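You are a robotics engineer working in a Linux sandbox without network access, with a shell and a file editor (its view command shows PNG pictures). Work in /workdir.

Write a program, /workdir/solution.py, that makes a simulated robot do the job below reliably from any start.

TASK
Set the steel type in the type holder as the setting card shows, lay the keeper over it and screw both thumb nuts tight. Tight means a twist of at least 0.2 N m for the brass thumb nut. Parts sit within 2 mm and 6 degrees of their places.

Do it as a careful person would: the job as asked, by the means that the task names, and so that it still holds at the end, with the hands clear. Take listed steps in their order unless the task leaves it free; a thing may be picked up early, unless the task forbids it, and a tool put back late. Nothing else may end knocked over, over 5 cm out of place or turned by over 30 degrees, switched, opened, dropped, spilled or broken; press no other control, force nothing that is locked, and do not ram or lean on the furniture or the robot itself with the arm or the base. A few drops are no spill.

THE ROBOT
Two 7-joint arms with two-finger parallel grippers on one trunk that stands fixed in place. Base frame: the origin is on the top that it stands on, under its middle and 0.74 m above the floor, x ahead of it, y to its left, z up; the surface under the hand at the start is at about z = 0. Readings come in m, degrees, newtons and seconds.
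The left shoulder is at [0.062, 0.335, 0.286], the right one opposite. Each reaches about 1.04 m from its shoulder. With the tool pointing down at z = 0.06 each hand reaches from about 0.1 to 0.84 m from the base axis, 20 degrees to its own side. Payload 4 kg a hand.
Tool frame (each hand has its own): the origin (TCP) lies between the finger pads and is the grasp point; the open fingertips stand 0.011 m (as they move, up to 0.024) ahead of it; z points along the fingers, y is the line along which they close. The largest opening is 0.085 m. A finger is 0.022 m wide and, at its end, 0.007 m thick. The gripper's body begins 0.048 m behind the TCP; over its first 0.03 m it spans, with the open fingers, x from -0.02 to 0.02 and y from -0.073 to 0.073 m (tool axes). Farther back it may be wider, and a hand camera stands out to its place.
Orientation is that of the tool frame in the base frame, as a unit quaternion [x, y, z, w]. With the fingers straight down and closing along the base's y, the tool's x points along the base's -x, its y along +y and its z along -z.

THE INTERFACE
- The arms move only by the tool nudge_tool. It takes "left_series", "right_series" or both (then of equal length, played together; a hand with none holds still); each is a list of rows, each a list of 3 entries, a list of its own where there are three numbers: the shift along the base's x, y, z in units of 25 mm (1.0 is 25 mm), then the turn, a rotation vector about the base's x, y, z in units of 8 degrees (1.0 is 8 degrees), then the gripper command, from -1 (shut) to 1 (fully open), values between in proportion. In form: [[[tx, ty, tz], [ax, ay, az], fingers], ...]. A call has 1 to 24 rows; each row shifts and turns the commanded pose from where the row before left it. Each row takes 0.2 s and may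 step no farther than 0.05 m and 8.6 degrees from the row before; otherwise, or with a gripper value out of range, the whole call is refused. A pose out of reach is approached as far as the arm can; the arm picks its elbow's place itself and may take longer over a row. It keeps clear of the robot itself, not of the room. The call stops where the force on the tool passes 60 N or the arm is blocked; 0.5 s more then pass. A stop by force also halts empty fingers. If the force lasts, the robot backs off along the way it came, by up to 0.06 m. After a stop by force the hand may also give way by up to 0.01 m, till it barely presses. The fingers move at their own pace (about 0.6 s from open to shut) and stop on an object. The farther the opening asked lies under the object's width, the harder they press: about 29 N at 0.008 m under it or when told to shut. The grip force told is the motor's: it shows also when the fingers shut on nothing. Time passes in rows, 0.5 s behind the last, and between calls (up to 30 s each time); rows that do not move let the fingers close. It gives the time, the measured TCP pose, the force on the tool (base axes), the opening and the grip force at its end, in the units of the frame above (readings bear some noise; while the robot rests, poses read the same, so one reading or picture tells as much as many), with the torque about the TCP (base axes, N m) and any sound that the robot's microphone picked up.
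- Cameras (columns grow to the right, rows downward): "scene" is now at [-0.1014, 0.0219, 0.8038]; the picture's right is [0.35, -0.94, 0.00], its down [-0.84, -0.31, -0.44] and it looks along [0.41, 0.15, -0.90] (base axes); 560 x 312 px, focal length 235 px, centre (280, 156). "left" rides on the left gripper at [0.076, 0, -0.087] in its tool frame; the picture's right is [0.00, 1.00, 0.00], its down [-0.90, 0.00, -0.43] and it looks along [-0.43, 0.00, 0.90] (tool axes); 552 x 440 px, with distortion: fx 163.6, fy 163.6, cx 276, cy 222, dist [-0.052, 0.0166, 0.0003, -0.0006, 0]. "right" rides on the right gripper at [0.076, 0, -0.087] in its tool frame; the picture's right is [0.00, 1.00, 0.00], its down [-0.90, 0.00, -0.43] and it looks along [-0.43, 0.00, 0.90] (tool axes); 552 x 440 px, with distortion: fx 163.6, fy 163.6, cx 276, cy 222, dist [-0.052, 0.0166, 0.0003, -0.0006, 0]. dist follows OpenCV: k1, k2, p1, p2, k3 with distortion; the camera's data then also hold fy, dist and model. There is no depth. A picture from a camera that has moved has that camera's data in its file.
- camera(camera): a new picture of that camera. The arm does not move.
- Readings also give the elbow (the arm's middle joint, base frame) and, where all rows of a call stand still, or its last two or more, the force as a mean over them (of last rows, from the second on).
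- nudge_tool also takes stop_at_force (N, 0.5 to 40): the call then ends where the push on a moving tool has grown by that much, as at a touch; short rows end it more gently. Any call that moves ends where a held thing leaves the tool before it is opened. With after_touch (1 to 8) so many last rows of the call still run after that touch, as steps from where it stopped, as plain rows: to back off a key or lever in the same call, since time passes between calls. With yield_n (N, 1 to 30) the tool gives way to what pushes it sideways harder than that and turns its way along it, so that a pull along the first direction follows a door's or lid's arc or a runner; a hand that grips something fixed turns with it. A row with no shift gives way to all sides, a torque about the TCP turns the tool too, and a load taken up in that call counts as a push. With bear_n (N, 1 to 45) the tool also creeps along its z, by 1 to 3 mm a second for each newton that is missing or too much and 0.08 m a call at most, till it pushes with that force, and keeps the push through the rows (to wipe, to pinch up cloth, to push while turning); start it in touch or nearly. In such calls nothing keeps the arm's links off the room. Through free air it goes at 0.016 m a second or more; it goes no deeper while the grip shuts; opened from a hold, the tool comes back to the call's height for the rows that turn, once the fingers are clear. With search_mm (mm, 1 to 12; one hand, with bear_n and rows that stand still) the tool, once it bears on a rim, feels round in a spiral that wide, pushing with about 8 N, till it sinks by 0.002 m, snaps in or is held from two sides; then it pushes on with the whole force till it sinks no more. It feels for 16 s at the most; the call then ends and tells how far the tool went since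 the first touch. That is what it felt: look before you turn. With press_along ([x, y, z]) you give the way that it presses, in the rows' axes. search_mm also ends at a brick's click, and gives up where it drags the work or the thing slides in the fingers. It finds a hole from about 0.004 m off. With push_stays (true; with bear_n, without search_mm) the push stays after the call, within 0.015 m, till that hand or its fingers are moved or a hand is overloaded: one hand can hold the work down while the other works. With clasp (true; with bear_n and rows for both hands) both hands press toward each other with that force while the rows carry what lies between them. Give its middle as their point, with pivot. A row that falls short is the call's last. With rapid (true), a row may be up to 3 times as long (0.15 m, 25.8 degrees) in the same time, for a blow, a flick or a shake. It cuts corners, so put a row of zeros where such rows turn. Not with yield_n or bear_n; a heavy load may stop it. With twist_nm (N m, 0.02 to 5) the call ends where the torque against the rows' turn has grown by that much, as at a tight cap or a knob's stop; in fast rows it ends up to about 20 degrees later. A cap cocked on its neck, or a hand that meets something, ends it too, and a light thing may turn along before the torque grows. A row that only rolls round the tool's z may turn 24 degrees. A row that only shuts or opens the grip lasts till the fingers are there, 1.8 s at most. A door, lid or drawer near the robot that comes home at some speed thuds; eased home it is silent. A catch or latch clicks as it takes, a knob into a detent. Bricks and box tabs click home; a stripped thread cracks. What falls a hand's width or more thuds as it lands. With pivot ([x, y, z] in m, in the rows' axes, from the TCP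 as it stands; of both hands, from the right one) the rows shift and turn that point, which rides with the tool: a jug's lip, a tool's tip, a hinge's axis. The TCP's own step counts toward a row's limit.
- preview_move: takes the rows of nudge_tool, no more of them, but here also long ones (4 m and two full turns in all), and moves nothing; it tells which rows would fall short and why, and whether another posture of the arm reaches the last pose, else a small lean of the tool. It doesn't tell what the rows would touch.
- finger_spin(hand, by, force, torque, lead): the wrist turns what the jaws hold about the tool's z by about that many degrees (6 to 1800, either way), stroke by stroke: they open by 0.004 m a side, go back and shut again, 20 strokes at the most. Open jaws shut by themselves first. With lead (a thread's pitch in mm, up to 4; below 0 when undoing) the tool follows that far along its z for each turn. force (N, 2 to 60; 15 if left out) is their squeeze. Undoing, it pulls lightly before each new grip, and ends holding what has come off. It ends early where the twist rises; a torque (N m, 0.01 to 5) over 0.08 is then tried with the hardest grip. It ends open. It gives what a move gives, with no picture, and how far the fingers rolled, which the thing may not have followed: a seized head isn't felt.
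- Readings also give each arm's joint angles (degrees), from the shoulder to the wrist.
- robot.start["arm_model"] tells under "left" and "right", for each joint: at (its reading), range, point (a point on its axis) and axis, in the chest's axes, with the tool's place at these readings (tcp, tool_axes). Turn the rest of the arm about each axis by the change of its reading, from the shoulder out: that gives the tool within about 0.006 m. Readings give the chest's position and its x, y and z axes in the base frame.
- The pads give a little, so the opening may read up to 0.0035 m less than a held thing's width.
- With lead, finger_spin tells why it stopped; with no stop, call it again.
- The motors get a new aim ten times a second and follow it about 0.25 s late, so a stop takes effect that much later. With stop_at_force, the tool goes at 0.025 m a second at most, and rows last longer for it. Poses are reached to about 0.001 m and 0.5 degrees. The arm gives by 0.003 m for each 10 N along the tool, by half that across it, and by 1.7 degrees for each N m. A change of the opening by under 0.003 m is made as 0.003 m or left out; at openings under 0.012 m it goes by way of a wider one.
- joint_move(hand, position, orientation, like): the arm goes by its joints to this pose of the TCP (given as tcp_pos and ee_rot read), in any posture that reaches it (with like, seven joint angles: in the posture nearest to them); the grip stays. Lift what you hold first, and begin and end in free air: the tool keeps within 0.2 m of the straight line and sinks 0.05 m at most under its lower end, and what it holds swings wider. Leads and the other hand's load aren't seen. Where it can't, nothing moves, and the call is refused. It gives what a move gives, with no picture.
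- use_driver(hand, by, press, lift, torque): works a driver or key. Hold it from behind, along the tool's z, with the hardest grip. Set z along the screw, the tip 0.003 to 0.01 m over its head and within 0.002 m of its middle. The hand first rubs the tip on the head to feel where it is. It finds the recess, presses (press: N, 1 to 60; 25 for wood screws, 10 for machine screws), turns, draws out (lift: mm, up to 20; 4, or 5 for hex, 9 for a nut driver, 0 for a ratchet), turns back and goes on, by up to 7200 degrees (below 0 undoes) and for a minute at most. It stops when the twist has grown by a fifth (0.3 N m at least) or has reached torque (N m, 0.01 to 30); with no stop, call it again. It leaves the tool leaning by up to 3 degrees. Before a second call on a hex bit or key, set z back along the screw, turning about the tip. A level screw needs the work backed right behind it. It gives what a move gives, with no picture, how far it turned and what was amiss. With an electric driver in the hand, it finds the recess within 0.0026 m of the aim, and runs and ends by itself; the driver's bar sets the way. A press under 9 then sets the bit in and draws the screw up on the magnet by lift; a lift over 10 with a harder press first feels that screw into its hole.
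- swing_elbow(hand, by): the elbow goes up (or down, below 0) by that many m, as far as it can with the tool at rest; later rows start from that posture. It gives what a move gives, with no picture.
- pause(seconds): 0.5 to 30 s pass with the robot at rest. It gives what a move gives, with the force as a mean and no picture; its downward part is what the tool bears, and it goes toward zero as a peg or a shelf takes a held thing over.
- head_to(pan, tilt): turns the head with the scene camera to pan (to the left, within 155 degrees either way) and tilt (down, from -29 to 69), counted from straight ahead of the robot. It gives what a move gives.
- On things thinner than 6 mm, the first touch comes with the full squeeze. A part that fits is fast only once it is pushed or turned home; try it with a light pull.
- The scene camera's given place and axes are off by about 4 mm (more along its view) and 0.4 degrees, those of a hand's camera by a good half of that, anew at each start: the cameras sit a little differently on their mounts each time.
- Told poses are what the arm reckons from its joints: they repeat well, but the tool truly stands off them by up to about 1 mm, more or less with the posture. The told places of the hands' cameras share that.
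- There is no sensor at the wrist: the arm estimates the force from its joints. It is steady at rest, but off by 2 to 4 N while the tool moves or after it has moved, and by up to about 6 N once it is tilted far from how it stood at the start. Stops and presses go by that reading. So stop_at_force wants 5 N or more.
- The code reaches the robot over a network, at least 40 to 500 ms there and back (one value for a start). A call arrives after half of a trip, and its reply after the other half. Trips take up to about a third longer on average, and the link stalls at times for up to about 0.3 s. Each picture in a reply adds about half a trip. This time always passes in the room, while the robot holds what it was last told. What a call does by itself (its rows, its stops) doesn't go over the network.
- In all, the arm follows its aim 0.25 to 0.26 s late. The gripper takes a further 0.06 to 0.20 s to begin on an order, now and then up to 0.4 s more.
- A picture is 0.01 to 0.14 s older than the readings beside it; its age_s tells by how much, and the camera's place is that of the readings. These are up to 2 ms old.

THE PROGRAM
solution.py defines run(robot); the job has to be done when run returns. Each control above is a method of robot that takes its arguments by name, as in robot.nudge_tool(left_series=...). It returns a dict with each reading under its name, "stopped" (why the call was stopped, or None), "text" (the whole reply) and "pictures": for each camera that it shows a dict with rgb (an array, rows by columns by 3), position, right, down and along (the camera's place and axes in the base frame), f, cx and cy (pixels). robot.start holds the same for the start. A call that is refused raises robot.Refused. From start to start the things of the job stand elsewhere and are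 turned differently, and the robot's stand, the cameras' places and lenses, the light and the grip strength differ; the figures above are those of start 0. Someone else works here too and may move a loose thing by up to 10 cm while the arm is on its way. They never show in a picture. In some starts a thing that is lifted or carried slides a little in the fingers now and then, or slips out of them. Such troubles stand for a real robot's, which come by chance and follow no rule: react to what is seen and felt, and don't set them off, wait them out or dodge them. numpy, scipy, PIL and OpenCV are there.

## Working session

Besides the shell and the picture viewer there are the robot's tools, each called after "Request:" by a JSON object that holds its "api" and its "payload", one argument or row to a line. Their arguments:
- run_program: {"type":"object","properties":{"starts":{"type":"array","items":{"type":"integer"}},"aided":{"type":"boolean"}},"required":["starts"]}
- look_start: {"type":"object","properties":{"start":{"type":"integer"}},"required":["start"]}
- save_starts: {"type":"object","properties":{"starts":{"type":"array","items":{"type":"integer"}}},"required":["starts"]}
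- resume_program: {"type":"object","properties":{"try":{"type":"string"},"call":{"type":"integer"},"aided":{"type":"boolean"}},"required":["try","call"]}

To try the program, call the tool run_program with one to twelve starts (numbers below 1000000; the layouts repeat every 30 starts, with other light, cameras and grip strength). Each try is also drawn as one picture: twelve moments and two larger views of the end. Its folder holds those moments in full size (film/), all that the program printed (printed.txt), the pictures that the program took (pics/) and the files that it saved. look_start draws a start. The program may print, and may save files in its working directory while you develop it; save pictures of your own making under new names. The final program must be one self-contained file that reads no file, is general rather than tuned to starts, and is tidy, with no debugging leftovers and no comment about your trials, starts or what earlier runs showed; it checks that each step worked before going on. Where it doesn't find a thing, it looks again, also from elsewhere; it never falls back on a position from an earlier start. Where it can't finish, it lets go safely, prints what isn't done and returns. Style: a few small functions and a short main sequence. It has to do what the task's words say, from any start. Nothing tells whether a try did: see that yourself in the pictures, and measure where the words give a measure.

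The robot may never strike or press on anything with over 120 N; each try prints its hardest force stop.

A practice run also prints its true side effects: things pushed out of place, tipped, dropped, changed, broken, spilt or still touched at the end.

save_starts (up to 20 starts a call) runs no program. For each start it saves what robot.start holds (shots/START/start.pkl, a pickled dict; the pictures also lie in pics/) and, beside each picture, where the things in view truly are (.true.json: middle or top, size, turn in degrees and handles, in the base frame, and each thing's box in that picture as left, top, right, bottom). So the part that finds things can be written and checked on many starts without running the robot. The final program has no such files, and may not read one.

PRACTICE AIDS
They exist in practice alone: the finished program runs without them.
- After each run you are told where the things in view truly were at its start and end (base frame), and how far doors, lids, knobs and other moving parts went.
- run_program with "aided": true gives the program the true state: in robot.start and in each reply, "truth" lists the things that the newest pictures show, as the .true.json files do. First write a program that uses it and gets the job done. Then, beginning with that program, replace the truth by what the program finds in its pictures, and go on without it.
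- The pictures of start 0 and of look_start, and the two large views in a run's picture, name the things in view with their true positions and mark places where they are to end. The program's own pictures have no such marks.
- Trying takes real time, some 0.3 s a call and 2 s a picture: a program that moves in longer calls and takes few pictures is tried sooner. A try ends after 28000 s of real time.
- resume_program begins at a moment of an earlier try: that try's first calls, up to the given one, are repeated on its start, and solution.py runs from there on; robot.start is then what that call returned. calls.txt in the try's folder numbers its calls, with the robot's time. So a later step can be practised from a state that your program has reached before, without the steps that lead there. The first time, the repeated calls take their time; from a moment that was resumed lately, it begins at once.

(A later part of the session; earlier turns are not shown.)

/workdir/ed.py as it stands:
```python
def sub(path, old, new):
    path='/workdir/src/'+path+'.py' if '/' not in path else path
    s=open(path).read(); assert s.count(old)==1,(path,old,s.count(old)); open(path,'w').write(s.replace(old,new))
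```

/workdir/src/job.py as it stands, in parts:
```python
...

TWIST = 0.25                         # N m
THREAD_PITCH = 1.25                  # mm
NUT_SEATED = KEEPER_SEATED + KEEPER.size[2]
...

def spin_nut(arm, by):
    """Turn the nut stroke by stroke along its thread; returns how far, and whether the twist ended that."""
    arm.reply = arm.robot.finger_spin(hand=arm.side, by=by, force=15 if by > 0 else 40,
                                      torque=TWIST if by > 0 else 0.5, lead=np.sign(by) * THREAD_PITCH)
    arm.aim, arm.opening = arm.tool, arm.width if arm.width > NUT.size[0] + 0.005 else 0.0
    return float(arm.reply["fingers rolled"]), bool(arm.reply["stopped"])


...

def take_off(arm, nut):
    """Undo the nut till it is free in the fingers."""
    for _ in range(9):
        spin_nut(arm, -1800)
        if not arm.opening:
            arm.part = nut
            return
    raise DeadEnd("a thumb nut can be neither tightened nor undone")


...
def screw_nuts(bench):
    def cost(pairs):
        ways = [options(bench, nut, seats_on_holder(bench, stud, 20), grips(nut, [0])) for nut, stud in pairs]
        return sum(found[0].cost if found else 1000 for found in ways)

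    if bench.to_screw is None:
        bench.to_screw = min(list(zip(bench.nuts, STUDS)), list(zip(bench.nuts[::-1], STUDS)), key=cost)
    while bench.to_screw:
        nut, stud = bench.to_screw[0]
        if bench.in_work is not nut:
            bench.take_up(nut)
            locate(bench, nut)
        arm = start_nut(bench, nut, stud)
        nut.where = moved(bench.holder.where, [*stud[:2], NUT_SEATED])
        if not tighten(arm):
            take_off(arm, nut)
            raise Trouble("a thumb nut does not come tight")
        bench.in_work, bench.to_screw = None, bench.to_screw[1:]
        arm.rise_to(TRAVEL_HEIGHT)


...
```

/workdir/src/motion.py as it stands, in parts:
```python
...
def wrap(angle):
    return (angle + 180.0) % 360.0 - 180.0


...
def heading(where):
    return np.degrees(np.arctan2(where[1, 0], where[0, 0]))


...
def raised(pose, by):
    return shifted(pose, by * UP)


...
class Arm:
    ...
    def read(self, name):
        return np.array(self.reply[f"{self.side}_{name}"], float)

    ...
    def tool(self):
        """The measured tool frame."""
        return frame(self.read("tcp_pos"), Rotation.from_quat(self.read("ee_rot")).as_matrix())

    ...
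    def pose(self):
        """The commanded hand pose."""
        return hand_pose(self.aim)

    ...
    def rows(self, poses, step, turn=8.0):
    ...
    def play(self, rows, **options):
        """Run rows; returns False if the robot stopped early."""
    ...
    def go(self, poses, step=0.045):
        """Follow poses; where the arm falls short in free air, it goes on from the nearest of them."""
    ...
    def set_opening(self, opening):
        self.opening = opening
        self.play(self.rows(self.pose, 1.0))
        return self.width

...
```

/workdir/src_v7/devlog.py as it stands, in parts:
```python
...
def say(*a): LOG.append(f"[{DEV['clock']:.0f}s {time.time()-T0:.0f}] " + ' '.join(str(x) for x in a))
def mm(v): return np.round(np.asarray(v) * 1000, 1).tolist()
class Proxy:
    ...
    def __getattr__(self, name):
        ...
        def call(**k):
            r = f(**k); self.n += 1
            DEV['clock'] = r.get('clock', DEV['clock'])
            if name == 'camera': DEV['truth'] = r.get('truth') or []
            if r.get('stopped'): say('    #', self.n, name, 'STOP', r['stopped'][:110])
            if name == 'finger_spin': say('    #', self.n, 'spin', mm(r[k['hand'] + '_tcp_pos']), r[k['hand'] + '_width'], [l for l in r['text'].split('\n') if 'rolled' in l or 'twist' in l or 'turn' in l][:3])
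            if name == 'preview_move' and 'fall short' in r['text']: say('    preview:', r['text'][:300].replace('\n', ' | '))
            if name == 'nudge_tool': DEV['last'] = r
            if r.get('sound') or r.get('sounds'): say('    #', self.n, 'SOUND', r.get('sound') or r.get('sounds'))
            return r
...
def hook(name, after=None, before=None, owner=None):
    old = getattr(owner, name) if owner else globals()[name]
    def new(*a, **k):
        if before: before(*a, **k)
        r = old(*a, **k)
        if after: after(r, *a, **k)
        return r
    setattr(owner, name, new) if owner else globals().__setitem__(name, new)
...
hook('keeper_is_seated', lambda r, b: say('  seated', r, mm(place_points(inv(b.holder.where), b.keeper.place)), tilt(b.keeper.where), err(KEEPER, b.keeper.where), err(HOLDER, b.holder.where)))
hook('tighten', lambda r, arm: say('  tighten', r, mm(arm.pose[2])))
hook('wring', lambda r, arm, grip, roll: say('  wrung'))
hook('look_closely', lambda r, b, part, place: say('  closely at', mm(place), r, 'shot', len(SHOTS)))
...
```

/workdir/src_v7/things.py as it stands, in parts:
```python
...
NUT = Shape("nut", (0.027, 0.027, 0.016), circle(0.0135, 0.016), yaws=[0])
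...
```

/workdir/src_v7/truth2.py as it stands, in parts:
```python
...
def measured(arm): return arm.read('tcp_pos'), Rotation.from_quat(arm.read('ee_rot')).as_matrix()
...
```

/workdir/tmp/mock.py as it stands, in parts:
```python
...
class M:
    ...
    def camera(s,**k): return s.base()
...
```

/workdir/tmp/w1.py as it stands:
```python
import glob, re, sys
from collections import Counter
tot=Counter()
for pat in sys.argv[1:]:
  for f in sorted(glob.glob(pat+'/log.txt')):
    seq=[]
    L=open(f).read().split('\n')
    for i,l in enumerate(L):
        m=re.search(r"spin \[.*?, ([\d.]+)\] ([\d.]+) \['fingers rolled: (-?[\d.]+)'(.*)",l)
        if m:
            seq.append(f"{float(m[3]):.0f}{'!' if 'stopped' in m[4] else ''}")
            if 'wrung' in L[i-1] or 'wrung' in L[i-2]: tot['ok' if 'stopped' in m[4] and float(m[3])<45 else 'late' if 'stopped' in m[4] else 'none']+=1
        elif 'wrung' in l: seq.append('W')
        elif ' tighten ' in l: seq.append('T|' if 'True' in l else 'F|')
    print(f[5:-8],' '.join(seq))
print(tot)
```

```bash
cd /workdir && cp -r src src_v8 && cat > tmp/e1.py <<'EOF'
from ed import sub
s = open('/workdir/src/job.py').read()
a, b = s.index('def spin_nut'), s.index('def take_off')
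new = '''def spin_nut(arm, by, twist):
    """Turn the nut stroke by stroke along its thread; returns how far, and whether this twist ended that."""
    arm.reply = arm.robot.finger_spin(hand=arm.side, by=by, force=15 if by > 0 else 40, torque=twist,
                                      lead=np.sign(by) * THREAD_PITCH)
    arm.aim, arm.opening = arm.tool, arm.width if arm.width > NUT.size[0] + 0.005 else 0.0
    return float(arm.reply["fingers rolled"]), bool(arm.reply["stopped"])


def resists(arm, twist):
    """Whether the nut stops three strokes in a row with this twist, the last two at once."""
    for most in (45, 8, 8):
        turned_by, stopped = spin_nut(arm, 45, twist)
        if not stopped or turned_by > most:
            return False
    return True


def run_down(arm, to_go):
    """Spin the nut down so much of its stud; returns whether it has come to rest there, on the keeper."""
    while to_go > -0.006:
        turned_by, stopped = spin_nut(arm, 1080, TIGHT if to_go > 0.004 else SNUG)
        to_go -= max(turned_by, 90) / 360 * THREAD_PITCH / 1000
        if stopped and (to_go > 0.004 or arm.width < NUT.size[0] / 2):
            return False
        if stopped and resists(arm, SNUG):
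            return True
    return False


def wring(arm, grip):
    """Draw the nut further with the hardest grip, in strokes too short and slow to drag the holder."""
    for _ in range(30):
        arm.go(grip)
        arm.set_opening(0.0)
        arm.play(arm.rows(grip - [0, 0, 0, 6, 0], 1.0, 0.25))
        arm.set_opening(NUT.size[0] + 0.01)


def tighten(arm, holder):
    """Screw the nut in the fingers down on the keeper; returns whether that worked."""
    to_go, roll = arm.load_height - NUT_SEATED, arm.roll
    seated, arm.part = raised(arm.pose, arm.tool[2, 3] - arm.pose[2] - to_go), None
    if not run_down(arm, to_go):
        return False
    if resists(arm, TIGHT):
        return True
    rolled = arm.roll - roll + wrap(arm.pose[3] - seated[3] - arm.roll + roll)
    across = -min((seated[3] - heading(holder.where)) % 180, 170)      # the pads then pull along the holder
    arm.go([seated + [0, 0, 0, turn, 0] for turn in np.linspace(rolled, across, 4)])
    wring(arm, arm.pose)
    print(f"The fingers slip on a thumb nut below {TIGHT} N m. It is wrung as tight as they can, but not measured.")
    return resists(arm, SNUG)


'''
open('/workdir/src/job.py', 'w').write(s[:a] + new + s[b:])
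sub('job', 'TWIST = 0.25                         # N m', 'SNUG, TIGHT = 0.11, 0.25             # N m')
sub('job', 'spin_nut(arm, -1800)', 'spin_nut(arm, -1800, 0.5)')
sub('job', 'if not tighten(arm):', 'if not tighten(arm, bench.holder):')
sub('devlog', "hook('tighten', lambda r, arm: say", "hook('tighten', lambda r, arm, h: say")
sub('devlog', "hook('wring', lambda r, arm, grip, roll: say('  wrung'))", "hook('wring', lambda r, arm, grip: say('  wrung', grip, nutstate(arm)), lambda arm, grip: say('  before wring', nutstate(arm)))\ndef nutstate(arm):\n    if not DEV.get('aided'): return ''\n    arm.robot.camera(camera=arm.side); return [(t['name'][-6:], mm(t['centre']), t.get('yaw')) for t in DEV['truth'] if 'thumb nut' in t['name'] or t['name'] == 'type holder']")
sub('devlog', "r[k['hand'] + '_width'], [l for", "r[k['hand'] + '_width'], 'T', k['torque'], 'j7', r[k['hand'] + '_joint angles'][6], [l for")
EOF
./py tmp/e1.py && sed -i 's/(\[\\d.\]+) \\\[.fingers rolled/([\\d.]+) .*?\\['"'"'fingers rolled/' tmp/w1.py && grep -n "m=re" tmp/w1.py && ./build.sh devlog.py
```

```text
9:        m=re.search(r"spin \[.*?, ([\d.]+)\] ([\d.]+) .*?\['fingers rolled: (-?[\d.]+)'(.*)",l)
1885 solution.py
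```

Request:
{"api": "run_program", "payload": {
  "starts": [312,333,183,341,328,138,313,345],
  "aided": true
}}

```text
start 312: the program ran to its end; ended at 2139 s after 1064 calls; force stops 0; side effects: none; picture: runs/064_start312/film.png
truly, at the start (base frame, m): figure seven type middle [0.176, 0.42, 0.025], turned -55.0 degrees; dash type middle [0.212, 0.367, 0.025], turned -55.0 degrees; letter k type middle [0.231, 0.341, 0.025], turned -55.0 degrees; figure two type middle [0.234, 0.441, 0.025], turned -55.0 degrees; letter p type middle [0.271, 0.388, 0.025], turned -55.0 degrees; figure three type middle [0.158, -0.122, 0.025], turned -73.0 degrees; figure five type middle [0.167, -0.153, 0.025], turned -73.0 degrees; letter l type middle [0.176, -0.183, 0.025], turned -73.0 degrees; figure seven type middle [0.21, -0.089, 0.025], turned -73.0 degrees; figure four type middle [0.229, -0.151, 0.025], turned -73.0 degrees; type keeper middle [0.395, 0.151, 0.02], turned -103.0 degrees; brass thumb nut middle [0.305, 0.199, 0.008], turned -79.0 degrees; brass thumb nut middle [0.289, -0.115, 0.008], turned -89.0 degrees; setting card middle [0.592, 0.328, 0.133], turned -89.0 degrees; figure one type middle [0.253, 0.415, 0.025], turned -55.0 degrees; type block middle [0.228, 0.398, 0.008], turned -55.0 degrees
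truly, at the end (base frame, m): letter p type middle [0.245, 0.058, 0.027], turned -90.0 degrees; type keeper middle [0.246, 0.13, 0.039], turned -90.0 degrees; brass thumb nut middle [0.246, 0.236, 0.049], turned 84.0 degrees; brass thumb nut middle [0.245, 0.024, 0.049], turned 51.0 degrees; outer plate middle [0.212, -0.807, 0.02], turned -90.0 degrees; push-on clip middle [0.267, -0.807, 0.019], turned -90.0 degrees; outer plate middle [0.322, -0.807, 0.02], turned -90.0 degrees; inner plate middle [0.212, -0.913, 0.02], turned -90.0 degrees; plate board middle [0.295, -0.86, 0.011], turned -90.0 degrees; inner plate middle [0.267, -0.913, 0.02], turned -90.0 degrees; push-on clip middle [0.377, -0.807, 0.019], turned -90.0 degrees; inner plate middle [0.322, -0.913, 0.02], turned -90.0 degrees; figure one type middle [0.252, 0.414, 0.025], turned -56.0 degrees; letter e type middle [0.194, 0.393, 0.025], turned -56.0 degrees
The fingers slip on a thumb nut below 0.25 N m. It is wrung as tight as they can, but not measured.
The fingers slip on a thumb nut below 0.25 N m. It is wrung as tight as they can, but not measured.

start 333: the program ran to its end; ended at 2299 s after 1109 calls; force stops 0; side effects: none; picture: runs/064_start333/film.png
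truly, at the start (base frame, m): figure seven type middle [0.116, 0.115, 0.025], turned -86.0 degrees; dash type middle [0.121, 0.052, 0.025], turned -86.0 degrees; letter k type middle [0.123, 0.02, 0.025], turned -86.0 degrees; figure two type middle [0.177, 0.103, 0.025], turned -86.0 degrees; letter p type middle [0.181, 0.039, 0.025], turned -86.0 degrees; figure three type middle [0.193, -0.494, 0.025], turned -88.0 degrees; figure five type middle [0.194, -0.526, 0.025], turned -88.0 degrees; letter l type middle [0.195, -0.558, 0.025], turned -88.0 degrees; figure seven type middle [0.252, -0.476, 0.025], turned -88.0 degrees; figure four type middle [0.254, -0.54, 0.025], turned -88.0 degrees; type keeper middle [0.279, -0.194, 0.02], turned -79.0 degrees; brass thumb nut middle [0.284, -0.019, 0.008], turned -111.0 degrees; brass thumb nut middle [0.321, -0.351, 0.008], turned -121.0 degrees; setting card middle [0.508, -0.058, 0.133], turned -101.0 degrees; keeper rest middle [0.279, -0.194, 0.009], turned -79.0 degrees; figure one type middle [0.179, 0.071, 0.025], turned -86.0 degrees
truly, at the end (base frame, m): figure seven type middle [0.194, -0.244, 0.027], turned -90.0 degrees; dash type middle [0.194, -0.228, 0.027], turned -90.0 degrees; figure two type middle [0.194, -0.212, 0.027], turned -90.0 degrees; letter p type middle [0.195, -0.292, 0.027], turned -90.0 degrees; letter l type middle [0.194, -0.276, 0.027], turned -90.0 degrees; figure four type middle [0.194, -0.26, 0.027], turned -90.0 degrees; type keeper middle [0.194, -0.219, 0.039], turned -90.0 degrees; brass thumb nut middle [0.194, -0.114, 0.049], turned -51.0 degrees; brass thumb nut middle [0.195, -0.326, 0.049], turned 151.0 degrees; letter f type middle [0.253, -0.508, 0.025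], turned -88.0 degrees; type block middle [0.223, -0.509, 0.008], turned -88.0 degrees; letter r type middle [0.192, -0.462, 0.025], turned -88.0 degrees; type holder leaflet middle [0.49, -0.573, 0.133], turned -98.0 degrees
The fingers slip on a thumb nut below 0.25 N m. It is wrung as tight as they can, but not measured.
The fingers slip on a thumb nut below 0.25 N m. It is wrung as tight as they can, but not measured.

start 183: the program ran to its end; ended at 2765 s after 1213 calls; force stops 0; side effects: none; picture: runs/064_start183/film.png
truly, at the start (base frame, m): figure seven type middle [0.116, 0.115, 0.025], turned -86.0 degrees; dash type middle [0.121, 0.052, 0.025], turned -86.0 degrees; letter k type middle [0.123, 0.02, 0.025], turned -86.0 degrees; figure two type middle [0.177, 0.103, 0.025], turned -86.0 degrees; letter p type middle [0.181, 0.039, 0.025], turned -86.0 degrees; figure three type middle [0.193, -0.494, 0.025], turned -88.0 degrees; figure five type middle [0.194, -0.526, 0.025], turned -88.0 degrees; letter l type middle [0.195, -0.558, 0.025], turned -88.0 degrees; figure seven type middle [0.252, -0.476, 0.025], turned -88.0 degrees; figure four type middle [0.254, -0.54, 0.025], turned -88.0 degrees; type keeper middle [0.279, -0.194, 0.02], turned -79.0 degrees; brass thumb nut middle [0.284, -0.019, 0.008], turned -111.0 degrees; brass thumb nut middle [0.321, -0.351, 0.008], turned -121.0 degrees; type holder leaflet middle [0.49, -0.573, 0.133], turned -98.0 degrees; setting card middle [0.508, -0.058, 0.133], turned -101.0 degrees; letter f type middle [0.253, -0.508, 0.025], turned -88.0 degrees
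truly, at the end (base frame, m): figure seven type middle [0.195, -0.241, 0.027], turned -90.0 degrees; dash type middle [0.195, -0.225, 0.027], turned -90.0 degrees; figure two type middle [0.195, -0.209, 0.027], turned -90.0 degrees; letter p type middle [0.195, -0.289, 0.027], turned -90.0 degrees; letter l type middle [0.195, -0.273, 0.027], turned -90.0 degrees; figure four type middle [0.195, -0.257, 0.027], turned -90.0 degrees; type keeper middle [0.195, -0.218, 0.039], turned -90.0 degrees; brass thumb nut middle [0.196, -0.111, 0.049], turned 89.0 degrees; brass thumb nut middle [0.194, -0.323, 0.049], turned 130.0 degrees; letter f type middle [0.253, -0.508, 0.025], turned -88.0 degrees; type block middle [0.223, -0.509, 0.008], turned -88.0 degrees; letter r type middle [0.192, -0.462, 0.025], turned -88.0 degrees; type holder leaflet middle [0.49, -0.573, 0.133], turned -98.0 degrees
The fingers slip on a thumb nut below 0.25 N m. It is wrung as tight as they can, but not measured.
The fingers slip on a thumb nut below 0.25 N m. It is wrung as tight as they can, but not measured.

start 341: the program ran to its end; ended at 2614 s after 1247 calls; force stops 0; side effects: none; picture: runs/064_start341/film.png
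truly, at the start (base frame, m): figure seven type middle [0.216, 0.573, 0.025], turned -106.0 degrees; dash type middle [0.198, 0.512, 0.025], turned -106.0 degrees; letter k type middle [0.189, 0.481, 0.025], turned -106.0 degrees; figure two type middle [0.269, 0.541, 0.025], turned -106.0 degrees; letter p type middle [0.251, 0.48, 0.025], turned -106.0 degrees; figure three type middle [0.187, -0.005, 0.025], turned -108.0 degrees; figure five type middle [0.177, -0.035, 0.025], turned -108.0 degrees; letter l type middle [0.167, -0.066, 0.025], turned -108.0 degrees; figure seven type middle [0.249, -0.008, 0.025], turned -108.0 degrees; figure four type middle [0.229, -0.069, 0.025], turned -108.0 degrees; type keeper middle [0.328, 0.216, 0.02], turned -80.0 degrees; brass thumb nut middle [0.289, 0.388, 0.008], turned -56.0 degrees; brass thumb nut middle [0.325, 0.03, 0.008], turned -107.0 degrees; type holder leaflet middle [0.527, -0.122, 0.133], turned -96.0 degrees; setting card middle [0.526, 0.351, 0.133], turned -92.0 degrees; letter f type middle [0.239, -0.039, 0.025], turned -108.0 degrees
truly, at the end (base frame, m): figure seven type middle [0.246, 0.286, 0.027], turned -90.0 degrees; dash type middle [0.246, 0.222, 0.027], turned -90.0 degrees; figure two type middle [0.246, 0.238, 0.027], turned -90.0 degrees; letter p type middle [0.246, 0.158, 0.027], turned -90.0 degrees; figure three type middle [0.246, 0.27, 0.027], turned -90.0 degrees; letter l type middle [0.246, 0.174, 0.027], turned -90.0 degrees; figure seven type middle [0.246, 0.206, 0.027], turned -90.0 degrees; figure four type middle [0.246, 0.19, 0.027], turned -90.0 degrees; type keeper middle [0.246, 0.23, 0.039], turned -89.0 degrees; brass thumb nut middle [0.246, 0.124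, 0.049], turned -52.0 degrees; brass thumb nut middle [0.246, 0.336, 0.049], turned -50.0 degrees; outer plate middle [0.212, -0.707, 0.02], turned -90.0 degrees; inner plate middle [0.212, -0.813, 0.02], turned -90.0 degrees; push-on clip middle [0.267, -0.707, 0.019], turned -90.0 degrees; inner plate middle [0.267, -0.813, 0.02], turned -90.0 degrees; plate board middle [0.295, -0.76, 0.011], turned -90.0 degrees
The fingers slip on a thumb nut below 0.25 N m. It is wrung as tight as they can, but not measured.
The fingers slip on a thumb nut below 0.25 N m. It is wrung as tight as they can, but not measured.

start 328: the program ran to its end; ended at 1751 s after 845 calls; force stops 0; side effects: none; picture: runs/064_start328/film.png
truly, at the start (base frame, m): figure seven type middle [0.181, 0.435, 0.025], turned -76.0 degrees; dash type middle [0.196, 0.373, 0.025], turned -76.0 degrees; letter k type middle [0.204, 0.342, 0.025], turned -76.0 degrees; figure two type middle [0.243, 0.434, 0.025], turned -76.0 degrees; letter p type middle [0.258, 0.372, 0.025], turned -76.0 degrees; figure three type middle [0.174, -0.056, 0.025], turned -71.0 degrees; figure five type middle [0.184, -0.086, 0.025], turned -71.0 degrees; letter l type middle [0.194, -0.116, 0.025], turned -71.0 degrees; figure seven type middle [0.225, -0.021, 0.025], turned -71.0 degrees; figure four type middle [0.246, -0.082, 0.025], turned -71.0 degrees; type keeper middle [0.395, 0.171, 0.02], turned -91.0 degrees; brass thumb nut middle [0.35, 0.401, 0.008], turned -106.0 degrees; brass thumb nut middle [0.327, -0.005, 0.008], turned -116.0 degrees; letter f type middle [0.236, -0.052, 0.025], turned -71.0 degrees; keeper rest middle [0.395, 0.171, 0.009], turned -91.0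 degrees; type holder middle [0.295, 0.18, 0.027], turned -90.0 degrees
truly, at the end (base frame, m): dash type middle [0.292, 0.169, 0.027], turned -92.0 degrees; figure two type middle [0.292, 0.185, 0.027], turned -92.0 degrees; letter p type middle [0.29, 0.105, 0.027], turned -92.0 degrees; letter l type middle [0.29, 0.121, 0.027], turned -92.0 degrees; figure seven type middle [0.291, 0.153, 0.027], turned -92.0 degrees; figure four type middle [0.291, 0.137, 0.027], turned -92.0 degrees; type keeper middle [0.292, 0.178, 0.039], turned -91.0 degrees; brass thumb nut middle [0.289, 0.071, 0.049], turned 174.0 degrees; brass thumb nut middle [0.295, 0.283, 0.049], turned -56.0 degrees; outer plate middle [0.262, -0.757, 0.02], turned -90.0 degrees; push-on clip middle [0.317, -0.757, 0.019], turned -90.0 degrees; inner plate middle [0.262, -0.863, 0.02], turned -90.0 degrees; inner plate middle [0.317, -0.863, 0.02], turned -90.0 degrees; outer plate middle [0.372, -0.757, 0.02], turned -90.0 degrees; plate board middle [0.345, -0.81, 0.011], turned -90.0 degrees; inner plate middle [0.372, -0.863, 0.02], turned -90.0 degrees
The fingers slip on a thumb nut below 0.25 N m. It is wrung as tight as they can, but not measured.
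The fingers slip on a thumb nut below 0.25 N m. It is wrung as tight as they can, but not measured.

start 138: the program ran to its end; ended at 1861 s after 860 calls; force stops 0; side effects: none; picture: runs/064_start138/film.png
truly, at the start (base frame, m): letter k type middle [0.167, 0.421, 0.025], turned -96.0 degrees; figure two type middle [0.235, 0.494, 0.025], turned -96.0 degrees; letter p type middle [0.228, 0.43, 0.025], turned -96.0 degrees; figure three type middle [0.199, -0.025, 0.025], turned -92.0 degrees; figure five type middle [0.198, -0.057, 0.025], turned -92.0 degrees; letter l type middle [0.197, -0.089, 0.025], turned -92.0 degrees; figure seven type middle [0.259, -0.011, 0.025], turned -92.0 degrees; figure four type middle [0.258, -0.075, 0.025], turned -92.0 degrees; type keeper middle [0.365, 0.208, 0.02], turned -100.0 degrees; brass thumb nut middle [0.373, 0.453, 0.008], turned -117.0 degrees; brass thumb nut middle [0.278, 0.068, 0.008], turned -80.0 degrees; letter f type middle [0.259, -0.043, 0.025], turned -92.0 degrees; type holder leaflet middle [0.539, -0.147, 0.133], turned -91.0 degrees; setting card middle [0.527, 0.345, 0.133], turned -90.0 degrees; letter r type middle [0.2, 0.007, 0.025], turned -92.0 degrees; type block middle [0.229, -0.042, 0.008], turned -92.0 degrees
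truly, at the end (base frame, m): figure seven type middle [0.246, 0.206, 0.027], turned -90.0 degrees; dash type middle [0.246, 0.222, 0.027], turned -90.0 degrees; figure two type middle [0.246, 0.238, 0.027], turned -90.0 degrees; letter p type middle [0.246, 0.158, 0.027], turned -90.0 degrees; figure five type middle [0.246, 0.254, 0.027], turned -90.0 degrees; letter l type middle [0.246, 0.174, 0.027], turned -90.0 degrees; figure four type middle [0.246, 0.19, 0.027], turned -90.0 degrees; type keeper middle [0.247, 0.231, 0.039], turned -90.0 degrees; brass thumb nut middle [0.245, 0.124, 0.049], turned 163.0 degrees; brass thumb nut middle [0.247, 0.336, 0.049], turned -24.0 degrees; outer plate middle [0.212, -0.707, 0.02], turned -90.0 degrees; inner plate middle [0.212, -0.813, 0.02], turned -90.0 degrees; push-on clip middle [0.267, -0.707, 0.019], turned -90.0 degrees; inner plate middle [0.267, -0.813, 0.02], turned -90.0 degrees; plate board middle [0.295, -0.76, 0.011], turned -90.0 degrees; outer plate middle [0.322, -0.707, 0.02], turned -90.0 degrees
The fingers slip on a thumb nut below 0.25 N m. It is wrung as tight as they can, but not measured.
The fingers slip on a thumb nut below 0.25 N m. It is wrung as tight as they can, but not measured.

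start 313: the program ran to its end; ended at 2334 s after 1168 calls; force stops 0; side effects: none; picture: runs/064_start313/film.png
truly, at the start (base frame, m): figure seven type middle [0.252, 0.161, 0.025], turned -89.0 degrees; dash type middle [0.253, 0.097, 0.025], turned -89.0 degrees; letter k type middle [0.253, 0.065, 0.025], turned -89.0 degrees; figure two type middle [0.312, 0.146, 0.025], turned -89.0 degrees; letter p type middle [0.313, 0.082, 0.025], turned -89.0 degrees; figure three type middle [0.241, -0.39, 0.025], turned -92.0 degrees; figure five type middle [0.24, -0.422, 0.025], turned -92.0 degrees; letter l type middle [0.239, -0.454, 0.025], turned -92.0 degrees; figure seven type middle [0.302, -0.377, 0.025], turned -92.0 degrees; figure four type middle [0.299, -0.441, 0.025], turned -92.0 degrees; type keeper middle [0.364, -0.19, 0.02], turned -113.0 degrees; brass thumb nut middle [0.334, -0.031, 0.008], turned -107.0 degrees; brass thumb nut middle [0.363, -0.377, 0.008], turned -98.0 degrees; setting card middle [0.56, -0.035, 0.133], turned -90.0 degrees; type holder leaflet middle [0.508, -0.555, 0.133], turned -86.0 degrees; keeper rest middle [0.364, -0.19, 0.009], turned -113.0 degrees
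truly, at the end (base frame, m): dash type middle [0.246, -0.178, 0.027], turned -91.0 degrees; figure two type middle [0.246, -0.162, 0.027], turned -90.0 degrees; letter p type middle [0.245, -0.242, 0.027], turned -90.0 degrees; letter l type middle [0.245, -0.226, 0.027], turned -90.0 degrees; figure seven type middle [0.245, -0.194, 0.027], turned -90.0 degrees; figure four type middle [0.245, -0.21, 0.027], turned -90.0 degrees; type keeper middle [0.246, -0.17, 0.039], turned -90.0 degrees; brass thumb nut middle [0.245, -0.276, 0.049], turned -50.0 degrees; brass thumb nut middle [0.246, -0.064, 0.049], turned -14.0 degrees; type holder leaflet middle [0.508, -0.555, 0.133], turned -86.0 degrees
The fingers slip on a thumb nut below 0.25 N m. It is wrung as tight as they can, but not measured.
The fingers slip on a thumb nut below 0.25 N m. It is wrung as tight as they can, but not measured.

start 345: the program ran to its end; ended at 1746 s after 878 calls; force stops 0; side effects: none; picture: runs/064_start345/film.png
truly, at the start (base frame, m): figure two type middle [0.24, 0.382, 0.025], turned -104.0 degrees; letter p type middle [0.225, 0.32, 0.025], turned -104.0 degrees; type keeper middle [0.276, 0.125, 0.02], turned -86.0 degrees; brass thumb nut middle [0.325, 0.357, 0.008], turned -116.0 degrees; brass thumb nut middle [0.334, -0.082, 0.008], turned -125.0 degrees; type holder leaflet middle [0.528, -0.124, 0.133], turned -86.0 degrees; setting card middle [0.486, 0.325, 0.133], turned -86.0 degrees; keeper rest middle [0.276, 0.125, 0.009], turned -86.0 degrees; figure one type middle [0.233, 0.351, 0.025], turned -104.0 degrees; type holder middle [0.195, 0.13, 0.027], turned -90.0 degrees; type block middle [0.15, -0.153, 0.008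], turned -81.0 degrees; type block middle [0.204, 0.358, 0.008], turned -104.0 degrees
truly, at the end (base frame, m): figure seven type middle [0.185, 0.181, 0.027], turned -88.0 degrees; dash type middle [0.188, 0.117, 0.027], turned -88.0 degrees; letter k type middle [0.185, 0.197, 0.027], turned -88.0 degrees; figure two type middle [0.187, 0.133, 0.027], turned -88.0 degrees; letter p type middle [0.19, 0.053, 0.027], turned -88.0 degrees; figure three type middle [0.186, 0.165, 0.027], turned -88.0 degrees; figure five type middle [0.187, 0.149, 0.027], turned -88.0 degrees; letter l type middle [0.189, 0.069, 0.027], turned -88.0 degrees; figure seven type middle [0.188, 0.101, 0.027], turned -88.0 degrees; figure four type middle [0.189, 0.085, 0.027], turned -88.0 degrees; type keeper middle [0.187, 0.125, 0.039], turned -88.0 degrees; brass thumb nut middle [0.191, 0.019, 0.049], turned -32.0 degrees; brass thumb nut middle [0.184, 0.231, 0.049], turned -31.0 degrees; outer plate middle [0.162, -0.807, 0.02], turned -90.0 degrees; push-on clip middle [0.217, -0.807, 0.019], turned -90.0 degrees; outer plate middle [0.272, -0.807, 0.02], turned -90.0 degrees
The fingers slip on a thumb nut below 0.25 N m. It is wrung as tight as they can, but not measured.
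```

```bash
cd /workdir; python3 tmp/w1.py 'runs/064_*'; grep -E "wring|wrung" runs/064_*/log.txt | sed 's/runs.064_start//' | cut -c1-250; grep -E "spin \[" runs/064_start313/log.txt runs/064_start345/log.txt | cut -c18-150
```

```text
064_start138 950 920 296! 0! 0! 0! 45 W 0! 0! 0! T| 1030 910 218! 0! 14! 0! 1! 1! 0! 45 W 0! 2! 1! T|
064_start183 1020 900 F| -850 -820 -540 1020 900 218! 0! 0! 0! 15! 45 W 0! 0! 0! T| 860 910 373! 0! 0! 0! 2! 1! 45 W 1! 2! 2! T|
064_start312 990 900 245! 0! 1! 0! 45 W 0! 2! 0! T| 1010 900 259! 1! 0! 0! 45 W 1! 1! 0! T|
064_start313 1030 900 228! 0! 14! 0! 1! 0! 1! 45 W 1! 1! 0! T| 990 900 269! 0! 1! 0! 15! 45 W 2! 1! 0! T|
064_start328 980 900 270! 0! 0! 0! 19! 45 W 2! 0! 0! T| 1030 900 244! 0! 0! 0! 45 W 0! 0! 0! T|
064_start333 1020 900 244! 0! 0! 1! 45 W 1! 0! 1! T| 870 900 373! 1! 0! 1! 45 W 2! 0! 0! T|
064_start341 960 910 270! 0! 1! 1! 1! 1! 19! W 1! 0! 0! T| 1000 900 244! 0! 0! 15! 1! 0! 26! 0! 0! 0! 0! 1! 45 W 1! 0! 1! T|
064_start345 990 900 270! 1! 0! 1! 1! 45 W 1! 0! 1! T| 1030 900 218! 0! 0! 0! 1! 1! 0! T|
Counter({'ok': 15})
138/log.txt:[943s 799]   before wring [('mb nut', [373.0, 453.0, 8.0], -117.0), ('mb nut', [246.0, 336.0, 49.0], -13.0), ('holder', [245.0, 230.0, 27.0], -90.0)]
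138/log.txt:[1208s 1157]   wrung [  0.25   0.34   0.07 -90.11  -0.16] [('mb nut', [373.0, 453.0, 8.0], -117.0), ('mb nut', [247.0, 336.0, 49.0], -25.0), ('holder', [246.0, 230.0, 27.0], -90.0)]
138/log.txt:[1553s 1517]   before wring [('mb nut', [244.0, 124.0, 49.0], 170.0), ('mb nut', [247.0, 336.0, 49.0], -25.0), ('holder', [245.0, 230.0, 27.0], -91.0)]
138/log.txt:[1815s 1850]   wrung [ 0.25  0.13  0.07 89.89 -0.  ] [('mb nut', [245.0, 124.0, 49.0], 163.0), ('mb nut', [247.0, 336.0, 49.0], -24.0), ('holder', [246.0, 230.0, 27.0], -90.0)]
183/log.txt:[1768s 1558]   before wring [('mb nut', [194.0, -112.0, 49.0], 100.0), ('holder', [194.0, -218.0, 27.0], -90.0)]
183/log.txt:[2017s 1904]   wrung [ 0.2  -0.11  0.07 90.09 -0.12] [('mb nut', [195.0, -111.0, 49.0], 88.0), ('holder', [195.0, -217.0, 27.0], -90.0)]
183/log.txt:[2460s 2432]   before wring [('mb nut', [195.0, -111.0, 49.0], 88.0), ('mb nut', [193.0, -323.0, 49.0], 138.0), ('holder', [194.0, -217.0, 27.0], -91.0)]
183/log.txt:[2709s 2793]   wrung [ 0.19 -0.32  0.07 89.58 -0.39] [('mb nut', [196.0, -111.0, 49.0], 89.0), ('mb nut', [194.0, -323.0, 49.0], 129.0), ('holder', [195.0, -217.0, 27.0], -90.0)]
312/log.txt:[1227s 995]   before wring [('mb nut', [246.0, 236.0, 49.0], 88.0), ('mb nut', [289.0, -115.0, 8.0], -89.0), ('holder', [245.0, 130.0, 27.0], -90.0)]
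312/log.txt:[1496s 1393]   wrung [  0.25   0.24   0.07 -90.05   0.11] [('mb nut', [246.0, 236.0, 49.0], 84.0), ('mb nut', [289.0, -115.0, 8.0], -89.0), ('holder', [245.0, 130.0, 27.0], -90.0)]
312/log.txt:[1824s 1749]   before wring [('mb nut', [246.0, 236.0, 49.0], 84.0), ('mb nut', [245.0, 24.0, 49.0], 58.0), ('holder', [245.0, 130.0, 27.0], -90.0)]
312/log.txt:[2090s 2106]   wrung [  0.24   0.02   0.07 -90.05  -0.23] [('mb nut', [246.0, 236.0, 49.0], 84.0), ('mb nut', [245.0, 24.0, 49.0], 51.0), ('holder', [245.0, 130.0, 27.0], -90.0)]
313/log.txt:[1444s 1245]   before wring [('mb nut', [334.0, -31.0, 8.0], -107.0), ('mb nut', [245.0, -64.0, 49.0], -8.0), ('holder', [245.0, -170.0, 27.0], -90.0)]
313/log.txt:[1697s 1544]   wrung [  0.25  -0.06   0.07 -90.    -0.25] [('mb nut', [334.0, -31.0, 8.0], -107.0), ('mb nut', [246.0, -64.0, 49.0], -15.0), ('holder', [245.0, -170.0, 27.0], -90.0)]
313/log.txt:[2018s 1894]   before wring [('mb nut', [244.0, -276.0, 49.0], -41.0), ('mb nut', [246.0, -64.0, 49.0], -15.0), ('holder', [245.0, -170.0, 27.0], -91.0)]
313/log.txt:[2285s 2314]   wrung [ 0.24 -0.27  0.07 90.    0.  ] [('mb nut', [245.0, -276.0, 49.0], -50.0), ('mb nut', [246.0, -64.0, 49.0], -14.0), ('holder', [246.0, -170.0, 27.0], -90.0)]
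328/log.txt:[887s 770]   before wring [('mb nut', [350.0, 401.0, 8.0], -106.0), ('mb nut', [294.0, 283.0, 49.0], -52.0), ('holder', [292.0, 177.0, 27.0], -91.0)]
328/log.txt:[1142s 1077]   wrung [  0.3    0.28   0.07 -91.17   0.41] [('mb nut', [350.0, 401.0, 8.0], -106.0), ('mb nut', [295.0, 283.0, 49.0], -56.0), ('holder', [292.0, 177.0, 27.0], -91.0)]
328/log.txt:[1448s 1407]   before wring [('mb nut', [290.0, 71.0, 49.0], -172.0), ('mb nut', [295.0, 283.0, 49.0], -55.0), ('holder', [292.0, 177.0, 27.0], -91.0)]
328/log.txt:[1705s 1745]   wrung [ 0.29  0.07  0.07 88.83  0.32] [('mb nut', [289.0, 71.0, 49.0], 174.0), ('mb nut', [295.0, 283.0, 49.0], -56.0), ('holder', [292.0, 177.0, 27.0], -92.0)]
333/log.txt:[974s 827]   before wring [('mb nut', [194.0, -114.0, 49.0], -42.0), ('mb nut', [321.0, -351.0, 8.0], -121.0), ('holder', [194.0, -220.0, 27.0], -90.0)]
333/log.txt:[1231s 1152]   wrung [ 0.19 -0.11  0.07 90.15 -0.05] [('mb nut', [194.0, -114.0, 49.0], -51.0), ('mb nut', [321.0, -351.0, 8.0], -121.0), ('holder', [194.0, -220.0, 27.0], -90.0)]
333/log.txt:[1989s 1904]   before wring [('mb nut', [194.0, -114.0, 49.0], -51.0), ('mb nut', [194.0, -326.0, 49.0], 152.0), ('holder', [194.0, -220.0, 27.0], -90.0)]
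333/log.txt:[2241s 2320]   wrung [ 0.19 -0.32  0.07 90.34 -0.07] [('mb nut', [194.0, -114.0, 49.0], -51.0), ('mb nut', [194.0, -326.0, 49.0], 151.0), ('holder', [194.0, -220.0, 27.0], -90.0)]
341/log.txt:[1574s 1287]   before wring [('mb nut', [289.0, 388.0, 8.0], -56.0), ('mb nut', [245.0, 336.0, 49.0], -41.0), ('holder', [245.0, 230.0, 27.0], -90.0)]
341/log.txt:[1835s 1615]   wrung [  0.25   0.33   0.07 -89.99   0.  ] [('mb nut', [289.0, 388.0, 8.0], -56.0), ('mb nut', [245.0, 336.0, 49.0], -52.0), ('holder', [245.0, 230.0, 27.0], -90.0)]
341/log.txt:[2304s 2115]   before wring [('mb nut', [245.0, 124.0, 49.0], -47.0), ('mb nut', [245.0, 336.0, 49.0], -51.0), ('holder', [245.0, 230.0, 27.0], -90.0)]
341/log.txt:[2565s 2522]   wrung [  0.25   0.12   0.07 -89.99  -0.06] [('mb nut', [246.0, 124.0, 49.0], -52.0), ('mb nut', [246.0, 336.0, 49.0], -50.0), ('holder', [246.0, 230.0, 27.0], -90.0)]
345/log.txt:[1150s 1033]   before wring [('mb nut', [325.0, 357.0, 8.0], -116.0), ('mb nut', [185.0, 230.0, 49.0], -22.0), ('holder', [189.0, 124.0, 27.0], -88.0)]
345/log.txt:[1401s 1396]   wrung [  0.18   0.23   0.07 -88.18  -0.86] [('mb nut', [325.0, 357.0, 8.0], -116.0), ('mb nut', [184.0, 230.0, 49.0], -32.0), ('holder', [188.0, 124.0, 27.0], -88.0)]
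/log.txt:[1254s 1038]     # 850 spin [245.2, -64.4, 72.3] 0.0411 T 0.25 j7 -170.8 ['fingers rolled: 1030.0']
/log.txt:[1325s 1114]     # 851 spin [245.2, -64.3, 68.9] 0.0414 T 0.11 j7 -169.0 ['fingers rolled: 900.0']
/log.txt:[1362s 1152]     # 852 spin [244.9, -64.4, 67.1] 0.0414 T 0.11 j7 -41.2 ['fingers rolled: 228.0', 'stopped: the twist at the
/log.txt:[1373s 1163]     # 853 spin [244.7, -64.3, 67.0] 0.0414 T 0.11 j7 -41.7 ['fingers rolled: 0.0', 'stopped: the twist at the w
/log.txt:[1386s 1177]     # 854 spin [244.8, -64.1, 66.9] 0.0414 T 0.11 j7 -53.6 ['fingers rolled: 14.0', 'stopped: the twist at the 
/log.txt:[1397s 1191]     # 855 spin [245.0, -64.2, 66.8] 0.0414 T 0.11 j7 -54.4 ['fingers rolled: 0.0', 'stopped: the twist at the w
/log.txt:[1409s 1205]     # 856 spin [245.0, -64.2, 66.7] 0.0414 T 0.11 j7 -55.6 ['fingers rolled: 1.0', 'stopped: the twist at the w
/log.txt:[1420s 1217]     # 857 spin [245.1, -64.2, 66.6] 0.0414 T 0.11 j7 -55.8 ['fingers rolled: 0.0', 'stopped: the twist at the w
/log.txt:[1432s 1232]     # 858 spin [245.1, -64.1, 66.4] 0.0414 T 0.11 j7 -56.5 ['fingers rolled: 1.0', 'stopped: the twist at the w
/log.txt:[1439s 1241]     # 859 spin [244.9, -63.8, 66.3] 0.0414 T 0.25 j7 -88.1 ['fingers rolled: 45.0']
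/log.txt:[1709s 1556]     # 983 spin [246.1, -63.9, 69.7] 0.0414 T 0.11 j7 4.3 ['fingers rolled: 1.0', 'stopped: the twist at the wri
/log.txt:[1720s 1569]     # 984 spin [246.1, -63.8, 69.7] 0.0414 T 0.11 j7 3.4 ['fingers rolled: 1.0', 'stopped: the twist at the wri
/log.txt:[1732s 1582]     # 985 spin [246.1, -63.7, 69.7] 0.0414 T 0.11 j7 3.0 ['fingers rolled: 0.0', 'stopped: the twist at the wri
/log.txt:[1851s 1707]     # 1029 spin [245.0, -275.7, 71.5] 0.0411 T 0.25 j7 158.0 ['fingers rolled: 990.0']
/log.txt:[1922s 1785]     # 1030 spin [244.9, -275.2, 68.2] 0.0411 T 0.11 j7 159.4 ['fingers rolled: 900.0']
/log.txt:[1961s 1827]     # 1031 spin [244.9, -274.3, 67.1] 0.0414 T 0.11 j7 31.2 ['fingers rolled: 269.0', 'stopped: the twist at th
/log.txt:[1972s 1841]     # 1032 spin [245.1, -273.9, 66.7] 0.0414 T 0.11 j7 31.5 ['fingers rolled: 0.0', 'stopped: the twist at the 
/log.txt:[1983s 1853]     # 1033 spin [245.1, -273.8, 66.7] 0.0414 T 0.11 j7 31.9 ['fingers rolled: 1.0', 'stopped: the twist at the 
/log.txt:[1994s 1866]     # 1034 spin [245.2, -273.6, 66.6] 0.0414 T 0.11 j7 32.1 ['fingers rolled: 0.0', 'stopped: the twist at the 
/log.txt:[2008s 1881]     # 1035 spin [245.0, -274.5, 66.5] 0.0411 T 0.25 j7 51.3 ['fingers rolled: 15.0', 'stopped: the twist at the
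/log.txt:[2015s 1891]     # 1036 spin [245.0, -275.0, 66.0] 0.0411 T 0.25 j7 91.3 ['fingers rolled: 45.0']
/log.txt:[2297s 2332]     # 1160 spin [245.8, -270.2, 71.5] 0.0414 T 0.11 j7 16.7 ['fingers rolled: 2.0', 'stopped: the twist at the 
/log.txt:[2308s 2349]     # 1161 spin [246.0, -269.9, 71.6] 0.0414 T 0.11 j7 17.2 ['fingers rolled: 1.0', 'stopped: the twist at the 
/log.txt:[2320s 2367]     # 1162 spin [246.0, -270.0, 71.6] 0.0414 T 0.11 j7 17.3 ['fingers rolled: 0.0', 'stopped: the twist at the 
/log.txt:[983s 840]     # 689 spin [184.5, 230.3, 77.5] 0.0415 T 0.25 j7 -163.3 ['fingers rolled: 990.0']
/log.txt:[1056s 919]     # 690 spin [184.7, 230.5, 74.6] 0.0415 T 0.25 j7 -163.6 ['fingers rolled: 900.0']
/log.txt:[1093s 961]     # 691 spin [184.9, 230.6, 74.2] 0.0415 T 0.11 j7 -39.1 ['fingers rolled: 270.0', 'stopped: the twist at the 
/log.txt:[1105s 974]     # 692 spin [184.7, 230.3, 74.2] 0.0422 T 0.11 j7 -39.4 ['fingers rolled: 1.0', 'stopped: the twist at the wr
/log.txt:[1116s 991]     # 693 spin [184.6, 230.2, 74.1] 0.0422 T 0.11 j7 -39.1 ['fingers rolled: 0.0', 'stopped: the twist at the wr
/log.txt:[1128s 1007]     # 694 spin [184.6, 230.1, 74.1] 0.0422 T 0.11 j7 -39.6 ['fingers rolled: 1.0', 'stopped: the twist at the w
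/log.txt:[1139s 1022]     # 695 spin [184.9, 230.3, 74.1] 0.0422 T 0.25 j7 -40.4 ['fingers rolled: 1.0', 'stopped: the twist at the w
/log.txt:[1146s 1031]     # 696 spin [184.5, 230.1, 74.0] 0.0425 T 0.25 j7 -78.0 ['fingers rolled: 45.0']
/log.txt:[1412s 1409]     # 820 spin [183.7, 231.0, 72.7] 0.0415 T 0.11 j7 -5.8 ['fingers rolled: 1.0', 'stopped: the twist at the wr
/log.txt:[1424s 1423]     # 821 spin [183.8, 230.8, 72.5] 0.0415 T 0.11 j7 -6.8 ['fingers rolled: 0.0', 'stopped: the twist at the wr
/log.txt:[1435s 1437]     # 822 spin [183.8, 230.7, 72.4] 0.0415 T 0.11 j7 -7.5 ['fingers rolled: 1.0', 'stopped: the twist at the wr
/log.txt:[1557s 1549]     # 864 spin [192.7, 19.3, 74.2] 0.0415 T 0.25 j7 160.4 ['fingers rolled: 1030.0']
/log.txt:[1628s 1633]     # 865 spin [192.0, 19.1, 72.0] 0.0415 T 0.11 j7 160.8 ['fingers rolled: 900.0']
/log.txt:[1665s 1675]     # 866 spin [191.5, 19.1, 71.1] 0.0415 T 0.11 j7 11.8 ['fingers rolled: 218.0', 'stopped: the twist at the w
/log.txt:[1677s 1690]     # 867 spin [191.3, 18.7, 71.0] 0.0415 T 0.11 j7 11.4 ['fingers rolled: 0.0', 'stopped: the twist at the wri
/log.txt:[1688s 1705]     # 868 spin [191.1, 18.4, 71.0] 0.0415 T 0.11 j7 10.8 ['fingers rolled: 0.0', 'stopped: the twist at the wri
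/log.txt:[1699s 1721]     # 869 spin [191.0, 18.0, 71.1] 0.0415 T 0.11 j7 10.7 ['fingers rolled: 0.0', 'stopped: the twist at the wri
/log.txt:[1711s 1736]     # 870 spin [190.9, 17.5, 71.0] 0.0415 T 0.25 j7 10.9 ['fingers rolled: 1.0', 'stopped: the twist at the wri
/log.txt:[1722s 1751]     # 871 spin [190.7, 17.0, 71.0] 0.0415 T 0.25 j7 11.6 ['fingers rolled: 1.0', 'stopped: the twist at the wri
/log.txt:[1734s 1766]     # 872 spin [190.6, 16.4, 71.0] 0.0415 T 0.25 j7 11.9 ['fingers rolled: 0.0', 'stopped: the twist at the wri
```

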